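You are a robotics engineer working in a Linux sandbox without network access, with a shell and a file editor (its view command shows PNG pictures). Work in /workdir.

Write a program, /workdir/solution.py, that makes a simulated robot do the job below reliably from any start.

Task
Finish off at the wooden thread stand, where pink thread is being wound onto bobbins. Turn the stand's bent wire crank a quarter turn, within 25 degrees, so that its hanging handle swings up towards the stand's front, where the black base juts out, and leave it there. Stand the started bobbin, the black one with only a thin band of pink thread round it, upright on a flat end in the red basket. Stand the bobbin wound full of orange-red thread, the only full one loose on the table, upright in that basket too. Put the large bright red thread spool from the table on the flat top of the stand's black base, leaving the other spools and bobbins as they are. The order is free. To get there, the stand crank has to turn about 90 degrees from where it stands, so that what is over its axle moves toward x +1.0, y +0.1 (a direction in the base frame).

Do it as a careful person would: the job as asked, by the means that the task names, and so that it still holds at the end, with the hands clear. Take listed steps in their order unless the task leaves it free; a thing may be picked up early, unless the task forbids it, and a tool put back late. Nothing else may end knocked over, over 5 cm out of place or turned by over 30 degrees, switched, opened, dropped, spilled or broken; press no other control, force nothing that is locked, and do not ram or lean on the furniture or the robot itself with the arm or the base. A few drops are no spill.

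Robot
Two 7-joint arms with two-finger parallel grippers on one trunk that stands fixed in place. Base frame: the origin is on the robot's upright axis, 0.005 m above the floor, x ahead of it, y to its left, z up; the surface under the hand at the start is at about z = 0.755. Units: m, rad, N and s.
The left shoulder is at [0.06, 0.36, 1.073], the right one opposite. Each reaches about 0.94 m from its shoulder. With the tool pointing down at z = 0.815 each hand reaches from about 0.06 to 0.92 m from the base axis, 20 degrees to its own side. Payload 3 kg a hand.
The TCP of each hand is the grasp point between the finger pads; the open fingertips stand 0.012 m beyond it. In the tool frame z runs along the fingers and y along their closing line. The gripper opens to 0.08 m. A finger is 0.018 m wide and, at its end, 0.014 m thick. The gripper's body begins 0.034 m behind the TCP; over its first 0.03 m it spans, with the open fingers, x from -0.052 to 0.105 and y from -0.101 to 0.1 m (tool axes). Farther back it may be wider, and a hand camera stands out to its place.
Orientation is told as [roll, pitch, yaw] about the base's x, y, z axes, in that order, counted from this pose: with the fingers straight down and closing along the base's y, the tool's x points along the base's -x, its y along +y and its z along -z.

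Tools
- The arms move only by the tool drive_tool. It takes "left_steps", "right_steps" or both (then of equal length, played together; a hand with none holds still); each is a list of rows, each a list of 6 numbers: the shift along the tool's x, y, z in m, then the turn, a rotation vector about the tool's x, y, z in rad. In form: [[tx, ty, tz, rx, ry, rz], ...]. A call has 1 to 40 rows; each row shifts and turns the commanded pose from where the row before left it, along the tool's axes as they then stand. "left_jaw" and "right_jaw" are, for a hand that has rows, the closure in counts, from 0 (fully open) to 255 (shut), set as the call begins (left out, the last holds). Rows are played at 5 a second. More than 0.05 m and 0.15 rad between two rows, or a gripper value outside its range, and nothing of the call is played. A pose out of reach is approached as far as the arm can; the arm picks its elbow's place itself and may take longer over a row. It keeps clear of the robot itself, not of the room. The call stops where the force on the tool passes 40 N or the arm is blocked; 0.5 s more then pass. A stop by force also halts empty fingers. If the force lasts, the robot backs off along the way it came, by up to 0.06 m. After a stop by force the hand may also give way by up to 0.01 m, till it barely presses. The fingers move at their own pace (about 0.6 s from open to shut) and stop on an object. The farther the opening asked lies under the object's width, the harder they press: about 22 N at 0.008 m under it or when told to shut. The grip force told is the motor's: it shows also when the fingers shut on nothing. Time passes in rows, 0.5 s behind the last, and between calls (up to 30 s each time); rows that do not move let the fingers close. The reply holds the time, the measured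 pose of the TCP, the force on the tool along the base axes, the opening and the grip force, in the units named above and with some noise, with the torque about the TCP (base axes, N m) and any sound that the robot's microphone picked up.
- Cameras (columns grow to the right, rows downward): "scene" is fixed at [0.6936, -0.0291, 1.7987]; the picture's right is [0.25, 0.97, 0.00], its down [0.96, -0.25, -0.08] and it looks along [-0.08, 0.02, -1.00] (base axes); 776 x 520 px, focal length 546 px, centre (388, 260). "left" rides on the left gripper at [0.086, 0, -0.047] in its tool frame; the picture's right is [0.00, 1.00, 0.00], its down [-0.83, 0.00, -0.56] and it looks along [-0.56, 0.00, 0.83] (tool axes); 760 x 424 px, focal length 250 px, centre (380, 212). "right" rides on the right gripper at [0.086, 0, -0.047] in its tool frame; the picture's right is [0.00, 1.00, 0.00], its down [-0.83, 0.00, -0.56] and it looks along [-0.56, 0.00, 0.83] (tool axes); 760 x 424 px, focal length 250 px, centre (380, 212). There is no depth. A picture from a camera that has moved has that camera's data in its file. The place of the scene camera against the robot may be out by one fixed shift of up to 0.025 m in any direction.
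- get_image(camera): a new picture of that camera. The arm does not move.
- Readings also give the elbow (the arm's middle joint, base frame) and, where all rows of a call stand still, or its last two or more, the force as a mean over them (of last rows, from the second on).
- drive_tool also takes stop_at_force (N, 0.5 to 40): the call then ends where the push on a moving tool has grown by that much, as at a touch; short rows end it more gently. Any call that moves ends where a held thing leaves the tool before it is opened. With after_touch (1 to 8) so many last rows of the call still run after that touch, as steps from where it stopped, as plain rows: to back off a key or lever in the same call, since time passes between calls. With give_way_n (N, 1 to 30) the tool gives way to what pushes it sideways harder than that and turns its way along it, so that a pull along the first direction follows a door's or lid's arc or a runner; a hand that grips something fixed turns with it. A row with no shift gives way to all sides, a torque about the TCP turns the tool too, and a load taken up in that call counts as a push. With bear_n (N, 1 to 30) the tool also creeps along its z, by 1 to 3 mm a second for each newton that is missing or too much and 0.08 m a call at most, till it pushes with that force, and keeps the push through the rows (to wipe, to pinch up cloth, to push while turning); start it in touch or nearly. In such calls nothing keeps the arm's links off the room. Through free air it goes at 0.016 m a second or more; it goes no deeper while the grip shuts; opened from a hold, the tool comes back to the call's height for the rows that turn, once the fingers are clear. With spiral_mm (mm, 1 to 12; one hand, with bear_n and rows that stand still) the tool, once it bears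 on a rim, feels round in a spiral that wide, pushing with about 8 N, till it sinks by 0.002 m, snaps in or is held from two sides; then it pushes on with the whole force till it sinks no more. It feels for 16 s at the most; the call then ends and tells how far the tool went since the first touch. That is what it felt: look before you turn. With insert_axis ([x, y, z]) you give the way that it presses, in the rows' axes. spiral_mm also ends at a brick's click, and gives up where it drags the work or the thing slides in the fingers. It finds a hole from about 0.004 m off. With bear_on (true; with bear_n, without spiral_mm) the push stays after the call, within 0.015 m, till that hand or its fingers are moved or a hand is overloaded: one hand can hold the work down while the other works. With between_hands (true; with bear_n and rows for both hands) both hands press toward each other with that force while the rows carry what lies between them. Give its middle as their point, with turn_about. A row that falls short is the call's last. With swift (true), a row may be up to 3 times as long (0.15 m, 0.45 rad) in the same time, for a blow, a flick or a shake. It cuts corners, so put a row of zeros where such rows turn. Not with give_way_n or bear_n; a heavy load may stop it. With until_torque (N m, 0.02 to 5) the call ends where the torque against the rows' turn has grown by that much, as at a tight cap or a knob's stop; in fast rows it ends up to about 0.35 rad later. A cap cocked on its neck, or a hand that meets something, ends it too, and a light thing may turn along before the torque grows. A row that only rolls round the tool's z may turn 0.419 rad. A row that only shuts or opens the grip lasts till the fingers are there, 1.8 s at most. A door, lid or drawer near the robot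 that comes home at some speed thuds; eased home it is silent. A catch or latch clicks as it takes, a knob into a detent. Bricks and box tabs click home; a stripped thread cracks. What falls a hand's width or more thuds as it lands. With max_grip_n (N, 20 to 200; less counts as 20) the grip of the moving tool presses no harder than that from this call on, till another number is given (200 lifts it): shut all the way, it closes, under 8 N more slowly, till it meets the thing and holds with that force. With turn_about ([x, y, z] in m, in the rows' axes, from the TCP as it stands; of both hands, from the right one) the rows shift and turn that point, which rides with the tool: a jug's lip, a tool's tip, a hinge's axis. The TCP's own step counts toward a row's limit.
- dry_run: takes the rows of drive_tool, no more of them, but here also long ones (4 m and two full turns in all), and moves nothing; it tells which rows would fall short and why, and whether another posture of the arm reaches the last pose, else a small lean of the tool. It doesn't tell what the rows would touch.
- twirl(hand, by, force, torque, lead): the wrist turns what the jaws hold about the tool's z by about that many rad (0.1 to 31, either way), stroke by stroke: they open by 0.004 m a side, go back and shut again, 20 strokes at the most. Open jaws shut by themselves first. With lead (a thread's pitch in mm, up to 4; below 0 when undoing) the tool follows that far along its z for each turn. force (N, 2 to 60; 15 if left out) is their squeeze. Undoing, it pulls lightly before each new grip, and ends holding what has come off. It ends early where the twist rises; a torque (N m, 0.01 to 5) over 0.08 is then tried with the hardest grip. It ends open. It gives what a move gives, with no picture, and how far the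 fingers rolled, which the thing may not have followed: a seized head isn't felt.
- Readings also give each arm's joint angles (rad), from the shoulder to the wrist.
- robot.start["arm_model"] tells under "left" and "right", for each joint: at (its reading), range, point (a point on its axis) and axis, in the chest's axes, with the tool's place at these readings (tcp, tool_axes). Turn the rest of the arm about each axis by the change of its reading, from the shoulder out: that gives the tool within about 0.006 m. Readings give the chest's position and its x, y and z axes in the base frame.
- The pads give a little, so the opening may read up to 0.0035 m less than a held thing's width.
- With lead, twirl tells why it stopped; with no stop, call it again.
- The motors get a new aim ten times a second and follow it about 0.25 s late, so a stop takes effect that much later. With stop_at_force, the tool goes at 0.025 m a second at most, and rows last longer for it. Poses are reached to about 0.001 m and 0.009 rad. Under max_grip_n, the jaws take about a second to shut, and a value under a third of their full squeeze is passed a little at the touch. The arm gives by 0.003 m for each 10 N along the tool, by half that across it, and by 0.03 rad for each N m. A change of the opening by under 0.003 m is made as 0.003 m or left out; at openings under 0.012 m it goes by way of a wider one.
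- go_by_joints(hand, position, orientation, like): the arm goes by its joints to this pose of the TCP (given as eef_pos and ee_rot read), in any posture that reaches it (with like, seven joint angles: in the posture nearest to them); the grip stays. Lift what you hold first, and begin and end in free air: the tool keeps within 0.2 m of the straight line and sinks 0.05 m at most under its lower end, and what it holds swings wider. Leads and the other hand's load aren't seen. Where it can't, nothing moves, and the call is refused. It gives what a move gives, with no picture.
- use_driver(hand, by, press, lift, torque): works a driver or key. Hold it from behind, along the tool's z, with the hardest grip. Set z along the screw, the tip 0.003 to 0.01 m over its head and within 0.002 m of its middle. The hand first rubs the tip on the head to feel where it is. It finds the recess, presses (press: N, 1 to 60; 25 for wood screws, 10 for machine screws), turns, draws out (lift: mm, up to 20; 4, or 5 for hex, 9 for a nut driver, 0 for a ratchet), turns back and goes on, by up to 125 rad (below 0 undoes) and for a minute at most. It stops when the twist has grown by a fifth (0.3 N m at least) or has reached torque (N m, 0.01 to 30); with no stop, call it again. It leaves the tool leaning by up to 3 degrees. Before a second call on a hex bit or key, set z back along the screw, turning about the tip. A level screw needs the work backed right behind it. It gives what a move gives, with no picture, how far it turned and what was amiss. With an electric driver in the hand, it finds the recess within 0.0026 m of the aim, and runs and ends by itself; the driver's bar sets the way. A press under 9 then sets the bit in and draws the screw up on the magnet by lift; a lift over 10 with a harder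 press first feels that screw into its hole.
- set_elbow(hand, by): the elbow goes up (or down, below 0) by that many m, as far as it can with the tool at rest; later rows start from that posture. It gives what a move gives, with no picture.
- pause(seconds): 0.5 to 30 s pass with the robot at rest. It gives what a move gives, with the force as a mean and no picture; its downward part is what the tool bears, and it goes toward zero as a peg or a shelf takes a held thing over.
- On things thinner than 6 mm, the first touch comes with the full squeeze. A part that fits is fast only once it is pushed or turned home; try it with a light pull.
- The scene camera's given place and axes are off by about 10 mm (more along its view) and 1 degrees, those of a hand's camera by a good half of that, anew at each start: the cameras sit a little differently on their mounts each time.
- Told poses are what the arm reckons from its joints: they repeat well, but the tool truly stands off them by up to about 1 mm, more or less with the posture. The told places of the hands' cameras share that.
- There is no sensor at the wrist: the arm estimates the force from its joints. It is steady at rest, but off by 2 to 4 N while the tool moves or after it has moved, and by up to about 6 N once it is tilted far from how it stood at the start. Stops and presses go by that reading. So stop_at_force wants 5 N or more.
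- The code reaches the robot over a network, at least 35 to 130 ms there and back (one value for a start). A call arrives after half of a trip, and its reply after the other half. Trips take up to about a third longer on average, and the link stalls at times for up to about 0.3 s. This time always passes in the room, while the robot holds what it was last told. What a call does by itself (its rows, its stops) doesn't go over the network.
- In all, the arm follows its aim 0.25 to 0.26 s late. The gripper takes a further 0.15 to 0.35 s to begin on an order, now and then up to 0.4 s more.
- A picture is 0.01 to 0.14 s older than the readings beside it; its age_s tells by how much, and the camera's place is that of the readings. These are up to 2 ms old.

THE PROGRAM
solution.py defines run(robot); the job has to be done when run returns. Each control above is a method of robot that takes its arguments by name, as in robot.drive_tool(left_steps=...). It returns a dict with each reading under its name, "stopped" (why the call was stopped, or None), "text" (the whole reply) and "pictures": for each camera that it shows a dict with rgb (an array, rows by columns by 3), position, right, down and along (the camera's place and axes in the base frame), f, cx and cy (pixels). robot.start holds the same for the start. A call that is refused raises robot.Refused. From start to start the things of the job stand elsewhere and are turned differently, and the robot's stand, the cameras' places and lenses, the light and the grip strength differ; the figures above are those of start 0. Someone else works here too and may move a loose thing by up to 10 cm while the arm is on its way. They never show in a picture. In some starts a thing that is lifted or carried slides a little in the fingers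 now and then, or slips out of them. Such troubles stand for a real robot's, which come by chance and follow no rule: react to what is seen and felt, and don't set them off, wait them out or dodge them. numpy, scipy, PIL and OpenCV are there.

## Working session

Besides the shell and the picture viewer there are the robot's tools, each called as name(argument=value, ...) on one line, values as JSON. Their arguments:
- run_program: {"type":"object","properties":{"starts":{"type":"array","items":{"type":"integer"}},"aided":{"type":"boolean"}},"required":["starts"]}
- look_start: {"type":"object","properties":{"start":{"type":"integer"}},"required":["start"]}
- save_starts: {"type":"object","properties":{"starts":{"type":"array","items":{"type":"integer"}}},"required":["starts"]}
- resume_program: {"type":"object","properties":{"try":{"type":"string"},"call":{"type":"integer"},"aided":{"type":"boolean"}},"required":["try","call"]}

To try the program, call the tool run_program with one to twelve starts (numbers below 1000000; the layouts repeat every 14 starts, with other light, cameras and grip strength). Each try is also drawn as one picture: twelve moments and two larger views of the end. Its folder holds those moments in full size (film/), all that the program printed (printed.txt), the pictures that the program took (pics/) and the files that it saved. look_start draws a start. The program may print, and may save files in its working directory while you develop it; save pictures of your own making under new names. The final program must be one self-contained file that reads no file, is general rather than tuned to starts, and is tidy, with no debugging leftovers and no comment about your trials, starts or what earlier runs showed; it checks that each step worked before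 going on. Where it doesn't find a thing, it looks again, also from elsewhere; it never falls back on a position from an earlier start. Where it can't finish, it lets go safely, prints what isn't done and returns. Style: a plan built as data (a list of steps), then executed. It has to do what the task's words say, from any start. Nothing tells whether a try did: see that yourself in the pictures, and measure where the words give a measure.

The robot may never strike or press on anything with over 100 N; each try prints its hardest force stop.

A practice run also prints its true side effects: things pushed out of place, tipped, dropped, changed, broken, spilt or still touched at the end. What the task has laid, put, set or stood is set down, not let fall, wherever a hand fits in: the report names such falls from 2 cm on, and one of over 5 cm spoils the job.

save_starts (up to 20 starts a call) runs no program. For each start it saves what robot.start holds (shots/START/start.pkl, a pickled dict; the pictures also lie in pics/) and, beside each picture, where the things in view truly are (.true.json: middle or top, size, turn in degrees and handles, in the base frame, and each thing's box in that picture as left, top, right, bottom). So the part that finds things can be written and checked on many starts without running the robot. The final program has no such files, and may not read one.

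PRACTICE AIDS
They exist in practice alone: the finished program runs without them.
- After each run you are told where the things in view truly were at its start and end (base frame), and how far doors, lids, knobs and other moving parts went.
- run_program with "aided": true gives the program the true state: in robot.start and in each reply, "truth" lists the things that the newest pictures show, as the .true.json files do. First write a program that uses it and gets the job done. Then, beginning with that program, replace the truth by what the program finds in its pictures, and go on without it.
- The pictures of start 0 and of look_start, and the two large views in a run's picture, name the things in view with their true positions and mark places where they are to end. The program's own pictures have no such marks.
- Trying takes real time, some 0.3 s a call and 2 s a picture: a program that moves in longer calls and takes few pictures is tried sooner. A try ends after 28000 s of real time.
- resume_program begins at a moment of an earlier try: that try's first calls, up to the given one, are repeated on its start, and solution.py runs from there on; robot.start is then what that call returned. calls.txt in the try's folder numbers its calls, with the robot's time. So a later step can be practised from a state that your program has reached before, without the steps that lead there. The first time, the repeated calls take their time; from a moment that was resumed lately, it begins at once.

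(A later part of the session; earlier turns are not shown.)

View /tmp/b.png

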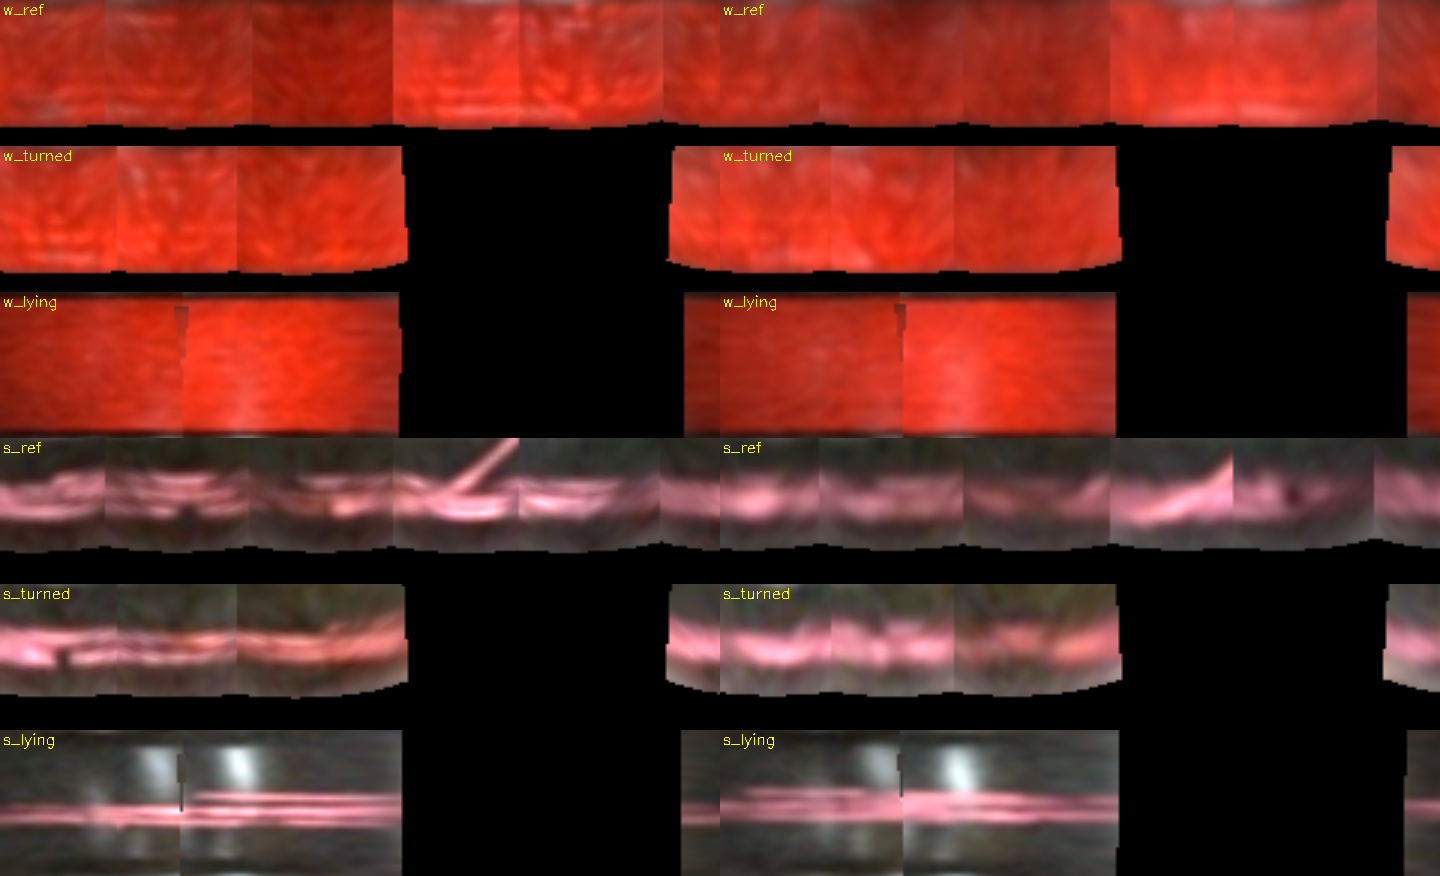

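```bash
cd /workdir && md5sum solution.py dev/sol.py
```

```text
691e76b7b6a9b89465ddd9705f025448  solution.py
691e76b7b6a9b89465ddd9705f025448  dev/sol.py
```

run_program(starts=[412,413,414,415,416,417,418])

```text
start 412: the program ran to its end; ended at 301 s after 187 calls; force stops 0; side effects: none; picture: runs/035_start412/film.png
truly, at the start (base frame, m): stand crank middle [0.926, -0.06, 0.953], turned to 0.1 degrees (shut 0.0, open 360.0); started bobbin middle [0.477, -0.007, 0.768], turned -18.0 degrees; red basket top [0.771, -0.216, 0.756], turned -100.0 degrees; wound bobbin middle [0.414, -0.071, 0.768], turned 156.0 degrees; large thread spool middle [0.534, 0.15, 0.773], turned -95.0 degrees; thread stand base top [0.858, 0.021, 0.831], turned -95.0 degrees; filament tape roll middle [0.574, -0.48, 0.814], turned 113.0 degrees; open carton middle [0.675, -0.447, 0.8], turned -101.0 degrees; empty bobbin middle [0.714, 0.234, 0.768], turned -57.0 degrees; empty bobbin middle [0.75, 0.188, 0.768], turned -35.0 degrees; right lid clip middle [0.707, 0.377, 0.847], turned to 0.0 degrees (shut 0.0, open 95.0); gold line spool middle [0.742, -0.481, 0.802], turned -95.0 degrees; empty bobbin middle [0.747, 0.222, 0.768], turned -57.0 degrees; wound bobbin middle [0.77, -0.295, 0.772], turned -18.0 degrees; red basket middle [0.771, -0.216, 0.796], turned -100.0 degrees; empty bobbin middle [0.739, 0.258, 0.768], turned -82.0 degrees
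truly, at the end (base frame, m): stand crank middle [0.916, -0.06, 0.971], turned to -88.0 degrees (shut 0.0, open 360.0); started bobbin middle [0.672, -0.199, 0.772], turned -28.0 degrees; red basket top [0.771, -0.216, 0.756], turned -100.0 degrees; wound bobbin middle [0.711, -0.212, 0.772], turned 172.0 degrees; large thread spool middle [0.836, -0.01, 0.851], turned -85.0 degrees; thread stand base top [0.859, 0.019, 0.831], turned -95.0 degrees; front lid clip middle [0.619, 0.452, 0.848], turned to 0.0 degrees (shut 0.0, open 95.0); clip lid middle [0.714, 0.443, 0.856], turned -95.0 degrees; left lid clip middle [0.72, 0.509, 0.848], turned to 0.0 degrees (shut 0.0, open 95.0); right lid clip middle [0.707, 0.377, 0.847], turned to 0.0 degrees (shut 0.0, open 95.0)
truly, parts that move: stand crank turns from 0 (shut) to 360 (open) degrees: 0.1 at the start, -88.1 to 0.1 on the way, -88 at the end; right lid clip turns from 0 (shut) to 95 (open) degrees: 0 at the start, 0 to 0 on the way, 0 at the end; front lid clip turns from 0 (shut) to 95 (open) degrees: 0 at the start, 0 to 0 on the way, 0 at the end; back lid clip turns from 0 (shut) to 95 (open) degrees: 0 at the start, 0 to 0 on the way, 0 at the end; supply spool turns from 0 (shut) to 360 (open) degrees: 0 at the start, 0 to 0 on the way, 0 at the end; left lid clip turns from 0 (shut) to 95 (open) degrees: 0 at the start, 0 to 0 on the way, 0 at the end
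While trying to stand the wound bobbin in the basket: the wound bobbin is no longer where it was.

start 413: the program ran to its end; ended at 440 s after 280 calls; force stops 0; side effects: none; picture: runs/035_start413/film.png
truly, at the start (base frame, m): stand crank middle [0.933, -0.121, 0.96], turned to 0.0 degrees (shut 0.0, open 360.0); started bobbin middle [0.615, 0.01, 0.774], turned 115.0 degrees; red basket top [0.777, -0.276, 0.763], turned -100.0 degrees; wound bobbin middle [0.534, -0.173, 0.774], turned 17.0 degrees; large thread spool middle [0.542, 0.091, 0.779], turned -96.0 degrees; thread stand base top [0.865, -0.04, 0.838], turned -96.0 degrees; right lid clip middle [0.717, 0.317, 0.854], turned to 0.0 degrees (shut 0.0, open 95.0); empty bobbin middle [0.723, 0.174, 0.774], turned -58.0 degrees; empty bobbin middle [0.755, 0.162, 0.774], turned -57.0 degrees; empty bobbin middle [0.758, 0.127, 0.774], turned -36.0 degrees; empty bobbin middle [0.748, 0.198, 0.774], turned -82.0 degrees; empty bobbin middle [0.743, 0.232, 0.774], turned -45.0 degrees; clip lid middle [0.723, 0.382, 0.863], turned -96.0 degrees; empty bobbin middle [0.783, 0.188, 0.774], turned -37.0 degrees; empty bobbin middle [0.796, 0.15, 0.774], turned -91.0 degrees; empty bobbin middle [0.776, 0.222, 0.774], turned -71.0 degrees
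truly, at the end (base frame, m): stand crank middle [0.923, -0.123, 0.978], turned to -91.3 degrees (shut 0.0, open 360.0); started bobbin middle [0.709, -0.259, 0.778], turned 61.0 degrees; red basket top [0.777, -0.276, 0.763], turned -100.0 degrees; wound bobbin middle [0.729, -0.287, 0.778], turned 48.0 degrees; large thread spool middle [0.846, -0.074, 0.858], turned -80.0 degrees; thread stand base top [0.866, -0.044, 0.838], turned -95.0 degrees; front lid clip middle [0.629, 0.392, 0.854], turned to 0.0 degrees (shut 0.0, open 95.0); left lid clip middle [0.73, 0.448, 0.854], turned to 0.0 degrees (shut 0.0, open 95.0); clip lid middle [0.723, 0.382, 0.863], turned -96.0 degrees
truly, parts that move: stand crank turns from 0 (shut) to 360 (open) degrees: 0 at the start, -91.4 to 0.1 on the way, -91.3 at the end; right lid clip turns from 0 (shut) to 95 (open) degrees: 0 at the start, 0 to 0 on the way, 0 at the end; front lid clip turns from 0 (shut) to 95 (open) degrees: 0 at the start, 0 to 0 on the way, 0 at the end; left lid clip turns from 0 (shut) to 95 (open) degrees: 0 at the start, 0 to 0 on the way, 0 at the end; back lid clip turns from 0 (shut) to 95 (open) degrees: 0 at the start, 0 to 0 on the way, 0 at the end; supply spool turns from 0 (shut) to 360 (open) degrees: 0 at the start, 0 to 0.4 on the way, 0.4 at the end
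While trying to stand the started bobbin in the basket: it slipped out of the fingers.
While trying to stand the started bobbin in the basket: it slipped out of the fingers.

start 414: the program ran to its end; ended at 271 s after 170 calls; force stops 0; side effects: none; picture: runs/035_start414/film.png
truly, at the start (base frame, m): stand crank middle [0.93, -0.074, 0.953], turned to 0.0 degrees (shut 0.0, open 360.0); started bobbin middle [0.657, 0.024, 0.767], turned -50.0 degrees; red basket top [0.773, -0.228, 0.756], turned -101.0 degrees; wound bobbin middle [0.516, -0.012, 0.767], turned 112.0 degrees; large thread spool middle [0.541, 0.142, 0.772], turned -96.0 degrees; thread stand base top [0.863, 0.008, 0.831], turned -96.0 degrees; red basket middle [0.773, -0.228, 0.794], turned -101.0 degrees; wound bobbin middle [0.772, -0.252, 0.771], turned -43.0 degrees; wound bobbin middle [0.773, -0.214, 0.771], turned -49.0 degrees; wound bobbin middle [0.77, -0.304, 0.771], turned -19.0 degrees; wound bobbin middle [0.768, -0.147, 0.771], turned -57.0 degrees; wound bobbin middle [0.782, -0.18, 0.771], turned -60.0 degrees; filament tape roll middle [0.575, -0.488, 0.811], turned 112.0 degrees; wound bobbin middle [0.793, -0.282, 0.771], turned -38.0 degrees; wound bobbin middle [0.8, -0.23, 0.771], turned -22.0 degrees; right lid clip middle [0.718, 0.366, 0.847], turned to 0.0 degrees (shut 0.0, open 95.0)
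truly, at the end (base frame, m): stand crank middle [0.92, -0.073, 0.971], turned to -89.3 degrees (shut 0.0, open 360.0); started bobbin middle [0.704, -0.208, 0.771], turned -89.0 degrees; red basket top [0.773, -0.228, 0.756], turned -101.0 degrees; wound bobbin middle [0.728, -0.24, 0.771], turned 143.0 degrees; large thread spool middle [0.844, -0.022, 0.851], turned -81.0 degrees; thread stand base top [0.864, 0.007, 0.831], turned -96.0 degrees; front lid clip middle [0.63, 0.442, 0.847], turned to 0.0 degrees (shut 0.0, open 95.0); clip lid middle [0.725, 0.432, 0.856], turned -96.0 degrees; right lid clip middle [0.718, 0.366, 0.847], turned to 0.0 degrees (shut 0.0, open 95.0)
truly, parts that move: stand crank turns from 0 (shut) to 360 (open) degrees: 0 at the start, -89.4 to 0.2 on the way, -89.3 at the end; right lid clip turns from 0 (shut) to 95 (open) degrees: 0 at the start, 0 to 0 on the way, 0 at the end; supply spool turns from 0 (shut) to 360 (open) degrees: 0 at the start, 0 to 385.8 on the way, 385.8 at the end; front lid clip turns from 0 (shut) to 95 (open) degrees: 0 at the start, 0 to 0 on the way, 0 at the end; left lid clip turns from 0 (shut) to 95 (open) degrees: 0 at the start, 0 to 0 on the way, 0 at the end; back lid clip turns from 0 (shut) to 95 (open) degrees: 0 at the start, 0 to 0 on the way, 0 at the end

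start 415: the program ran to its end; ended at 266 s after 167 calls; force stops 0; side effects: none; picture: runs/035_start415/film.png
truly, at the start (base frame, m): stand crank middle [0.92, -0.046, 0.965], turned to 0.0 degrees (shut 0.0, open 360.0); started bobbin middle [0.513, 0.038, 0.779], turned -176.0 degrees; red basket top [0.768, -0.205, 0.768], turned -99.0 degrees; wound bobbin middle [0.439, -0.019, 0.779], turned -64.0 degrees; large thread spool middle [0.524, 0.156, 0.784], turned -94.0 degrees; thread stand base top [0.85, 0.033, 0.843], turned -94.0 degrees; empty bobbin middle [0.702, 0.243, 0.779], turned -56.0 degrees; empty bobbin middle [0.739, 0.197, 0.779], turned -34.0 degrees; right lid clip middle [0.693, 0.386, 0.859], turned to 0.0 degrees (shut 0.0, open 95.0); empty bobbin middle [0.735, 0.232, 0.779], turned -55.0 degrees; empty bobbin middle [0.727, 0.268, 0.779], turned -81.0 degrees; empty bobbin middle [0.777, 0.221, 0.779], turned -89.0 degrees; empty bobbin middle [0.763, 0.259, 0.779], turned -35.0 degrees; empty bobbin middle [0.721, 0.302, 0.779], turned -44.0 degrees; empty bobbin middle [0.755, 0.292, 0.779], turned -70.0 degrees; empty bobbin middle [0.799, 0.256, 0.779], turned -77.0 degrees
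truly, at the end (base frame, m): stand crank middle [0.909, -0.047, 0.983], turned to -89.7 degrees (shut 0.0, open 360.0); started bobbin middle [0.695, -0.187, 0.783], turned 148.0 degrees; red basket top [0.768, -0.205, 0.768], turned -99.0 degrees; wound bobbin middle [0.72, -0.219, 0.783], turned -31.0 degrees; large thread spool middle [0.828, -0.001, 0.863], turned -79.0 degrees; thread stand base top [0.85, 0.031, 0.843], turned -94.0 degrees; front lid clip middle [0.603, 0.459, 0.859], turned to 0.0 degrees (shut 0.0, open 95.0); clip lid middle [0.698, 0.452, 0.868], turned -94.0 degrees; left lid clip middle [0.703, 0.518, 0.859], turned to 0.0 degrees (shut 0.0, open 95.0); right lid clip middle [0.693, 0.386, 0.859], turned to 0.0 degrees (shut 0.0, open 95.0); clear box middle [0.698, 0.452, 0.818], turned -94.0 degrees; short silver lure middle [0.635, 0.472, 0.777], turned -15.0 degrees
truly, parts that move: stand crank turns from 0 (shut) to 360 (open) degrees: 0 at the start, -90 to 0 on the way, -89.7 at the end; right lid clip turns from 0 (shut) to 95 (open) degrees: 0 at the start, 0 to 0 on the way, 0 at the end; front lid clip turns from 0 (shut) to 95 (open) degrees: 0 at the start, 0 to 0 on the way, 0 at the end; back lid clip turns from 0 (shut) to 95 (open) degrees: 0 at the start, 0 to 0 on the way, 0 at the end; supply spool turns from 0 (shut) to 360 (open) degrees: 0 at the start, 0 to 0 on the way, -0 at the end; left lid clip turns from 0 (shut) to 95 (open) degrees: 0 at the start, 0 to 0 on the way, 0 at the end

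start 416: the program ran to its end; ended at 290 s after 176 calls; force stops 0; side effects: none; picture: runs/035_start416/film.png
truly, at the start (base frame, m): stand crank middle [0.903, -0.013, 0.966], turned to 0.0 degrees (shut 0.0, open 360.0); started bobbin middle [0.625, 0.07, 0.78], turned 102.0 degrees; red basket top [0.779, -0.194, 0.769], turned -90.0 degrees; wound bobbin middle [0.453, -0.025, 0.78], turned 150.0 degrees; large thread spool middle [0.48, 0.124, 0.785], turned -85.0 degrees; thread stand base top [0.822, 0.054, 0.844], turned -85.0 degrees; right lid clip middle [0.61, 0.377, 0.86], turned to 0.0 degrees (shut 0.0, open 95.0); front lid clip middle [0.51, 0.435, 0.86], turned to 0.0 degrees (shut 0.0, open 95.0); empty bobbin middle [0.642, 0.238, 0.78], turned -47.0 degrees; clip lid middle [0.605, 0.443, 0.869], turned -85.0 degrees; empty bobbin middle [0.663, 0.266, 0.78], turned -72.0 degrees; empty bobbin middle [0.651, 0.299, 0.78], turned -35.0 degrees; empty bobbin middle [0.677, 0.232, 0.78], turned -46.0 degrees; filament tape roll middle [0.634, -0.488, 0.825], turned 123.0 degrees; empty bobbin middle [0.686, 0.199, 0.78], turned -25.0 degrees; treble hook middle [0.555, 0.402, 0.781], turned -169.0 degrees
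truly, at the end (base frame, m): stand crank middle [0.895, -0.016, 0.984], turned to -89.4 degrees (shut 0.0, open 360.0); started bobbin middle [0.707, -0.189, 0.784], turned 104.0 degrees; red basket top [0.779, -0.194, 0.769], turned -90.0 degrees; wound bobbin middle [0.734, -0.216, 0.784], turned 146.0 degrees; large thread spool middle [0.808, 0.018, 0.864], turned -69.0 degrees; thread stand base top [0.824, 0.052, 0.844], turned -85.0 degrees; front lid clip middle [0.51, 0.435, 0.86], turned to 0.0 degrees (shut 0.0, open 95.0); left lid clip middle [0.599, 0.509, 0.86], turned to 0.0 degrees (shut 0.0, open 95.0); clip lid middle [0.605, 0.443, 0.869], turned -85.0 degrees; right lid clip middle [0.61, 0.377, 0.86], turned to 0.0 degrees (shut 0.0, open 95.0); clear box middle [0.605, 0.443, 0.819], turned -85.0 degrees; yellow lure middle [0.791, 0.423, 0.911], turned -127.0 degrees; short silver lure middle [0.54, 0.453, 0.778], turned -6.0 degrees; medium silver lure middle [0.6, 0.445, 0.778], turned -70.0 degrees; medium silver lure middle [0.626, 0.472, 0.778], turned -72.0 degrees
truly, parts that move: stand crank turns from 0 (shut) to 360 (open) degrees: 0 at the start, -89.8 to 0.3 on the way, -89.4 at the end; right lid clip turns from 0 (shut) to 95 (open) degrees: 0 at the start, 0 to 0 on the way, 0 at the end; front lid clip turns from 0 (shut) to 95 (open) degrees: 0 at the start, 0 to 0 on the way, 0 at the end; back lid clip turns from 0 (shut) to 95 (open) degrees: 0 at the start, 0 to 0 on the way, 0 at the end; tall reel box lid turns from 0 (shut) to 120 (open) degrees: -0 at the start, -0 to -0 on the way, -0 at the end; supply spool turns from 0 (shut) to 360 (open) degrees: 0 at the start, 0 to 373.1 on the way, 373.1 at the end; left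 lid clip turns from 0 (shut) to 95 (open) degrees: 0 at the start, 0 to 0 on the way, 0 at the end; squat reel box lid turns from 0 (shut) to 120 (open) degrees: -0 at the start, -0 to -0 on the way, -0 at the end

start 417: the program ran to its end; ended at 285 s after 172 calls; force stops 0; side effects: none; picture: runs/035_start417/film.png
truly, at the start (base frame, m): stand crank middle [0.888, 0.015, 0.962], turned to 0.0 degrees (shut 0.0, open 360.0); started bobbin middle [0.586, 0.079, 0.777], turned -27.0 degrees; red basket top [0.755, -0.16, 0.765], turned -93.0 degrees; wound bobbin middle [0.504, -0.088, 0.777], turned -92.0 degrees; large thread spool middle [0.471, 0.172, 0.782], turned -88.0 degrees; thread stand base top [0.81, 0.086, 0.84], turned -88.0 degrees; right lid clip middle [0.614, 0.419, 0.856], turned to 0.0 degrees (shut 0.0, open 95.0); red basket middle [0.755, -0.16, 0.805], turned -93.0 degrees; filament tape roll middle [0.595, -0.446, 0.822], turned 120.0 degrees; front lid clip middle [0.516, 0.482, 0.856], turned to 0.0 degrees (shut 0.0, open 95.0); wound bobbin middle [0.758, -0.185, 0.781], turned -35.0 degrees; wound bobbin middle [0.753, -0.145, 0.781], turned -40.0 degrees; wound bobbin middle [0.764, -0.239, 0.781], turned -10.0 degrees; wound bobbin middle [0.756, -0.109, 0.781], turned -51.0 degrees; wound bobbin middle [0.738, -0.077, 0.781], turned -48.0 degrees; empty bobbin middle [0.639, 0.279, 0.777], turned -50.0 degrees
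truly, at the end (base frame, m): stand crank middle [0.878, 0.014, 0.98], turned to -89.2 degrees (shut 0.0, open 360.0); started bobbin middle [0.679, -0.151, 0.781], turned -58.0 degrees; red basket top [0.755, -0.16, 0.765], turned -93.0 degrees; wound bobbin middle [0.708, -0.179, 0.781], turned -52.0 degrees; large thread spool middle [0.789, 0.052, 0.86], turned -72.0 degrees; thread stand base top [0.81, 0.085, 0.84], turned -88.0 degrees; front lid clip middle [0.516, 0.482, 0.856], turned to 0.0 degrees (shut 0.0, open 95.0); clip lid middle [0.611, 0.485, 0.865], turned -88.0 degrees; left lid clip middle [0.609, 0.552, 0.856], turned to 0.0 degrees (shut 0.0, open 95.0); right lid clip middle [0.614, 0.419, 0.856], turned to 0.0 degrees (shut 0.0, open 95.0); back lid clip middle [0.706, 0.489, 0.856], turned to 0.0 degrees (shut 0.0, open 95.0); clear box middle [0.611, 0.485, 0.815], turned -88.0 degrees; yellow lure middle [0.796, 0.456, 0.898], turned -129.0 degrees; squat reel box lid middle [0.784, 0.605, 0.886], turned to -0.0 degrees (shut 0.0, open 120.0); medium silver lure middle [0.607, 0.487, 0.775], turned -73.0 degrees; medium silver lure middle [0.634, 0.513, 0.775], turned -75.0 degrees
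truly, parts that move: stand crank turns from 0 (shut) to 360 (open) degrees: 0 at the start, -89.2 to 0.1 on the way, -89.2 at the end; right lid clip turns from 0 (shut) to 95 (open) degrees: 0 at the start, 0 to 0 on the way, 0 at the end; front lid clip turns from 0 (shut) to 95 (open) degrees: 0 at the start, 0 to 0 on the way, 0 at the end; tall reel box lid turns from 0 (shut) to 120 (open) degrees: -0 at the start, -0 to -0 on the way, -0 at the end; supply spool turns from 0 (shut) to 360 (open) degrees: 0 at the start, 0 to 314.9 on the way, 314.9 at the end; left lid clip turns from 0 (shut) to 95 (open) degrees: 0 at the start, 0 to 0 on the way, 0 at the end; back lid clip turns from 0 (shut) to 95 (open) degrees: 0 at the start, 0 to 0 on the way, 0 at the end; squat reel box lid turns from 0 (shut) to 120 (open) degrees: -0 at the start, -0 to -0 on the way, -0 at the end

start 418: the program ran to its end; ended at 307 s after 197 calls; force stops 0; side effects: none; picture: runs/035_start418/film.png
truly, at the start (base frame, m): stand crank middle [0.912, -0.012, 0.958], turned to 0.0 degrees (shut 0.0, open 360.0); started bobbin middle [0.586, 0.012, 0.772], turned -169.0 degrees; red basket top [0.779, -0.188, 0.761], turned -92.0 degrees; wound bobbin middle [0.52, -0.112, 0.772], turned 31.0 degrees; large thread spool middle [0.495, 0.143, 0.777], turned -88.0 degrees; thread stand base top [0.833, 0.059, 0.836], turned -88.0 degrees; empty bobbin middle [0.662, 0.25, 0.772], turned -50.0 degrees; empty bobbin middle [0.704, 0.209, 0.772], turned -27.0 degrees; empty bobbin middle [0.696, 0.243, 0.772], turned -49.0 degrees; right lid clip middle [0.636, 0.391, 0.852], turned to 0.0 degrees (shut 0.0, open 95.0); empty bobbin middle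 [0.684, 0.278, 0.772], turned -74.0 degrees; empty bobbin middle [0.674, 0.311, 0.772], turned -37.0 degrees; empty bobbin middle [0.739, 0.237, 0.772], turned -83.0 degrees; empty bobbin middle [0.72, 0.273, 0.772], turned -29.0 degrees; front lid clip middle [0.538, 0.453, 0.852], turned to 0.0 degrees (shut 0.0, open 95.0); empty bobbin middle [0.709, 0.305, 0.772], turned -63.0 degrees
truly, at the end (base frame, m): stand crank middle [0.903, -0.013, 0.976], turned to -90.5 degrees (shut 0.0, open 360.0); started bobbin middle [0.712, -0.173, 0.776], turned 154.0 degrees; red basket top [0.779, -0.188, 0.761], turned -92.0 degrees; wound bobbin middle [0.733, -0.211, 0.776], turned 71.0 degrees; large thread spool middle [0.818, 0.026, 0.856], turned -71.0 degrees; thread stand base top [0.834, 0.057, 0.836], turned -87.0 degrees; front lid clip middle [0.538, 0.453, 0.852], turned to 0.0 degrees (shut 0.0, open 95.0); clip lid middle [0.634, 0.457, 0.861], turned -88.0 degrees; left lid clip middle [0.631, 0.523, 0.852], turned to 0.0 degrees (shut 0.0, open 95.0); right lid clip middle [0.636, 0.391, 0.852], turned to 0.0 degrees (shut 0.0, open 95.0); back lid clip middle [0.729, 0.461, 0.852], turned to 0.0 degrees (shut 0.0, open 95.0); clear box middle [0.633, 0.457, 0.81], turned -88.0 degrees; yellow lure middle [0.818, 0.428, 0.907], turned -129.0 degrees; treble hook middle [0.576, 0.435, 0.772], turned 178.0 degrees; squat reel box lid middle [0.806, 0.577, 0.877], turned to -0.0 degrees (shut 0.0, open 120.0); treble hook middle [0.582, 0.418, 0.772], turned -171.0 degrees
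truly, parts that move: stand crank turns from 0 (shut) to 360 (open) degrees: 0 at the start, -90.5 to 0.1 on the way, -90.5 at the end; right lid clip turns from 0 (shut) to 95 (open) degrees: 0 at the start, 0 to 0 on the way, 0 at the end; front lid clip turns from 0 (shut) to 95 (open) degrees: 0 at the start, 0 to 0 on the way, 0 at the end; back lid clip turns from 0 (shut) to 95 (open) degrees: 0 at the start, 0 to 0 on the way, 0 at the end; supply spool turns from 0 (shut) to 360 (open) degrees: 0 at the start, 0 to 152.7 on the way, 152.7 at the end; tall reel box lid turns from 0 (shut) to 120 (open) degrees: -0 at the start, -0 to -0 on the way, -0 at the end; left lid clip turns from 0 (shut) to 95 (open) degrees: 0 at the start, 0 to 0 on the way, 0 at the end; squat reel box lid turns from 0 (shut) to 120 (open) degrees: -0 at the start, -0 to -0 on the way, -0 at the end
While trying to stand the started bobbin in the basket: the started bobbin is no longer where it was.
```

```bash
cd /workdir && md5sum solution.py && wc -l solution.py && python3 -m py_compile solution.py && echo compiled; grep -nE "truth|open\(|pickle|imwrite|\.save\(" solution.py; ls runs | tail -16; for d in $(ls -d runs/* | tail -14); do echo "== $d"; tail -n 12 $d/printed.txt; done
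```

```text
691e76b7b6a9b89465ddd9705f025448  solution.py
1594 solution.py
compiled
033_start309
033_start310
033_start311
033_start312
033_start313
034_start301
034_start306
034_start307
034_start309
035_start412
035_start413
035_start414
035_start415
035_start416
035_start417
035_start418
== runs/033_start311
While trying to stand the wound bobbin in the basket: it slipped out of the fingers.
While trying to stand the wound bobbin in the basket: it slipped out of the fingers.
While trying to stand the started bobbin in the basket: it slipped out of the fingers.
While trying to stand the started bobbin in the basket: it slipped out of the fingers.
== runs/033_start312
While trying to put the large spool on the stand's base: the large spool is no longer where it was.
== runs/033_start313
== runs/034_start301

== runs/034_start306
While trying to tex: the wound bobbin is no longer where it was.
Not done: tex.

== runs/034_start307
While trying to tex: the started bobbin is no longer where it was.
Not done: tex.

== runs/034_start309

== runs/035_start412
While trying to stand the wound bobbin in the basket: the wound bobbin is no longer where it was.
== runs/035_start413
While trying to stand the started bobbin in the basket: it slipped out of the fingers.
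While trying to stand the started bobbin in the basket: it slipped out of the fingers.
== runs/035_start414
== runs/035_start415
== runs/035_start416
== runs/035_start417
== runs/035_start418
While trying to stand the started bobbin in the basket: the started bobbin is no longer where it was.
```

View /workdir/runs/035_start413/film.png

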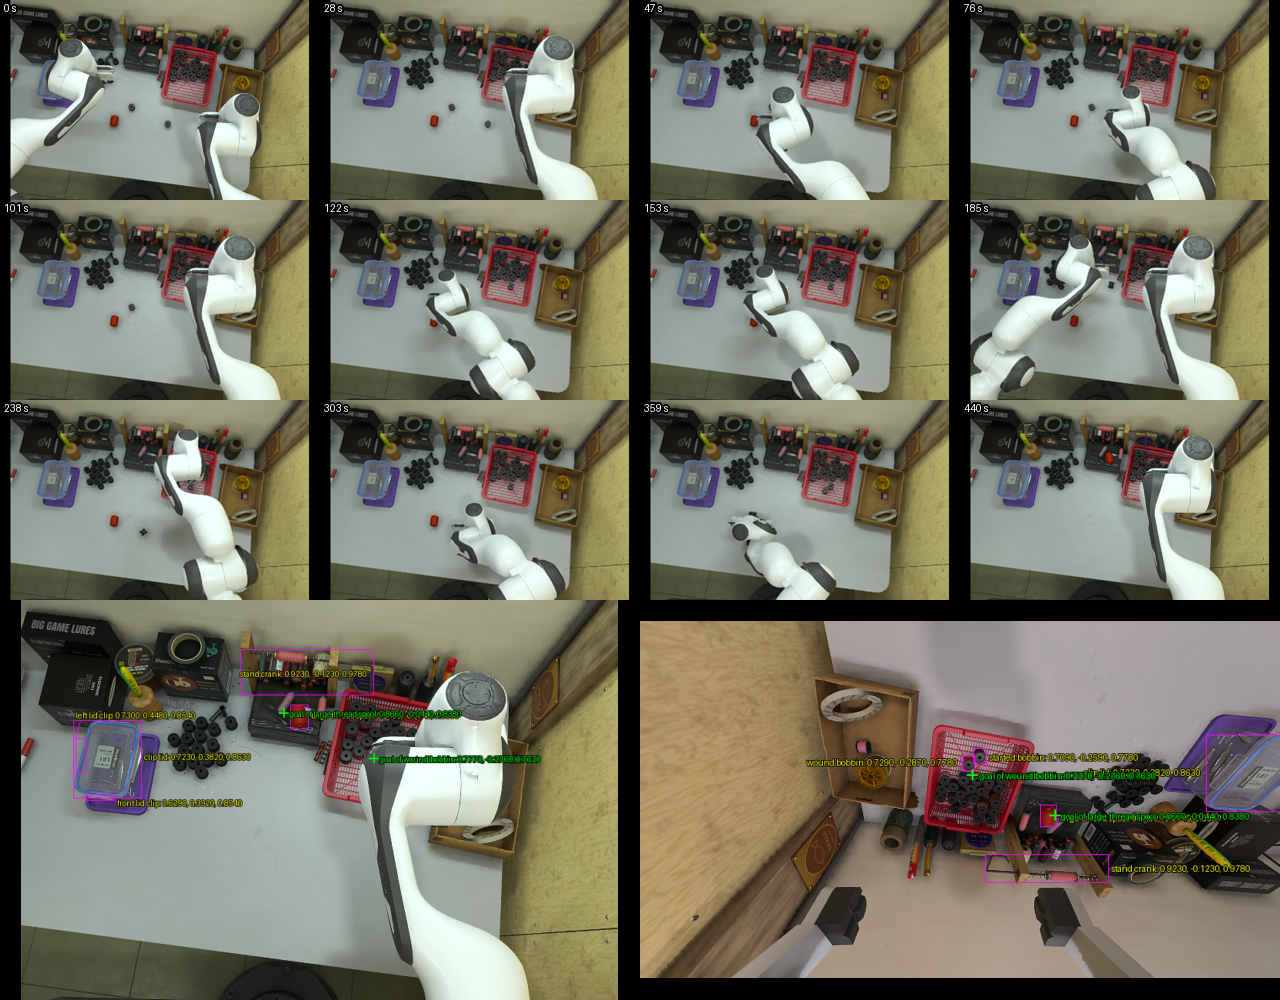

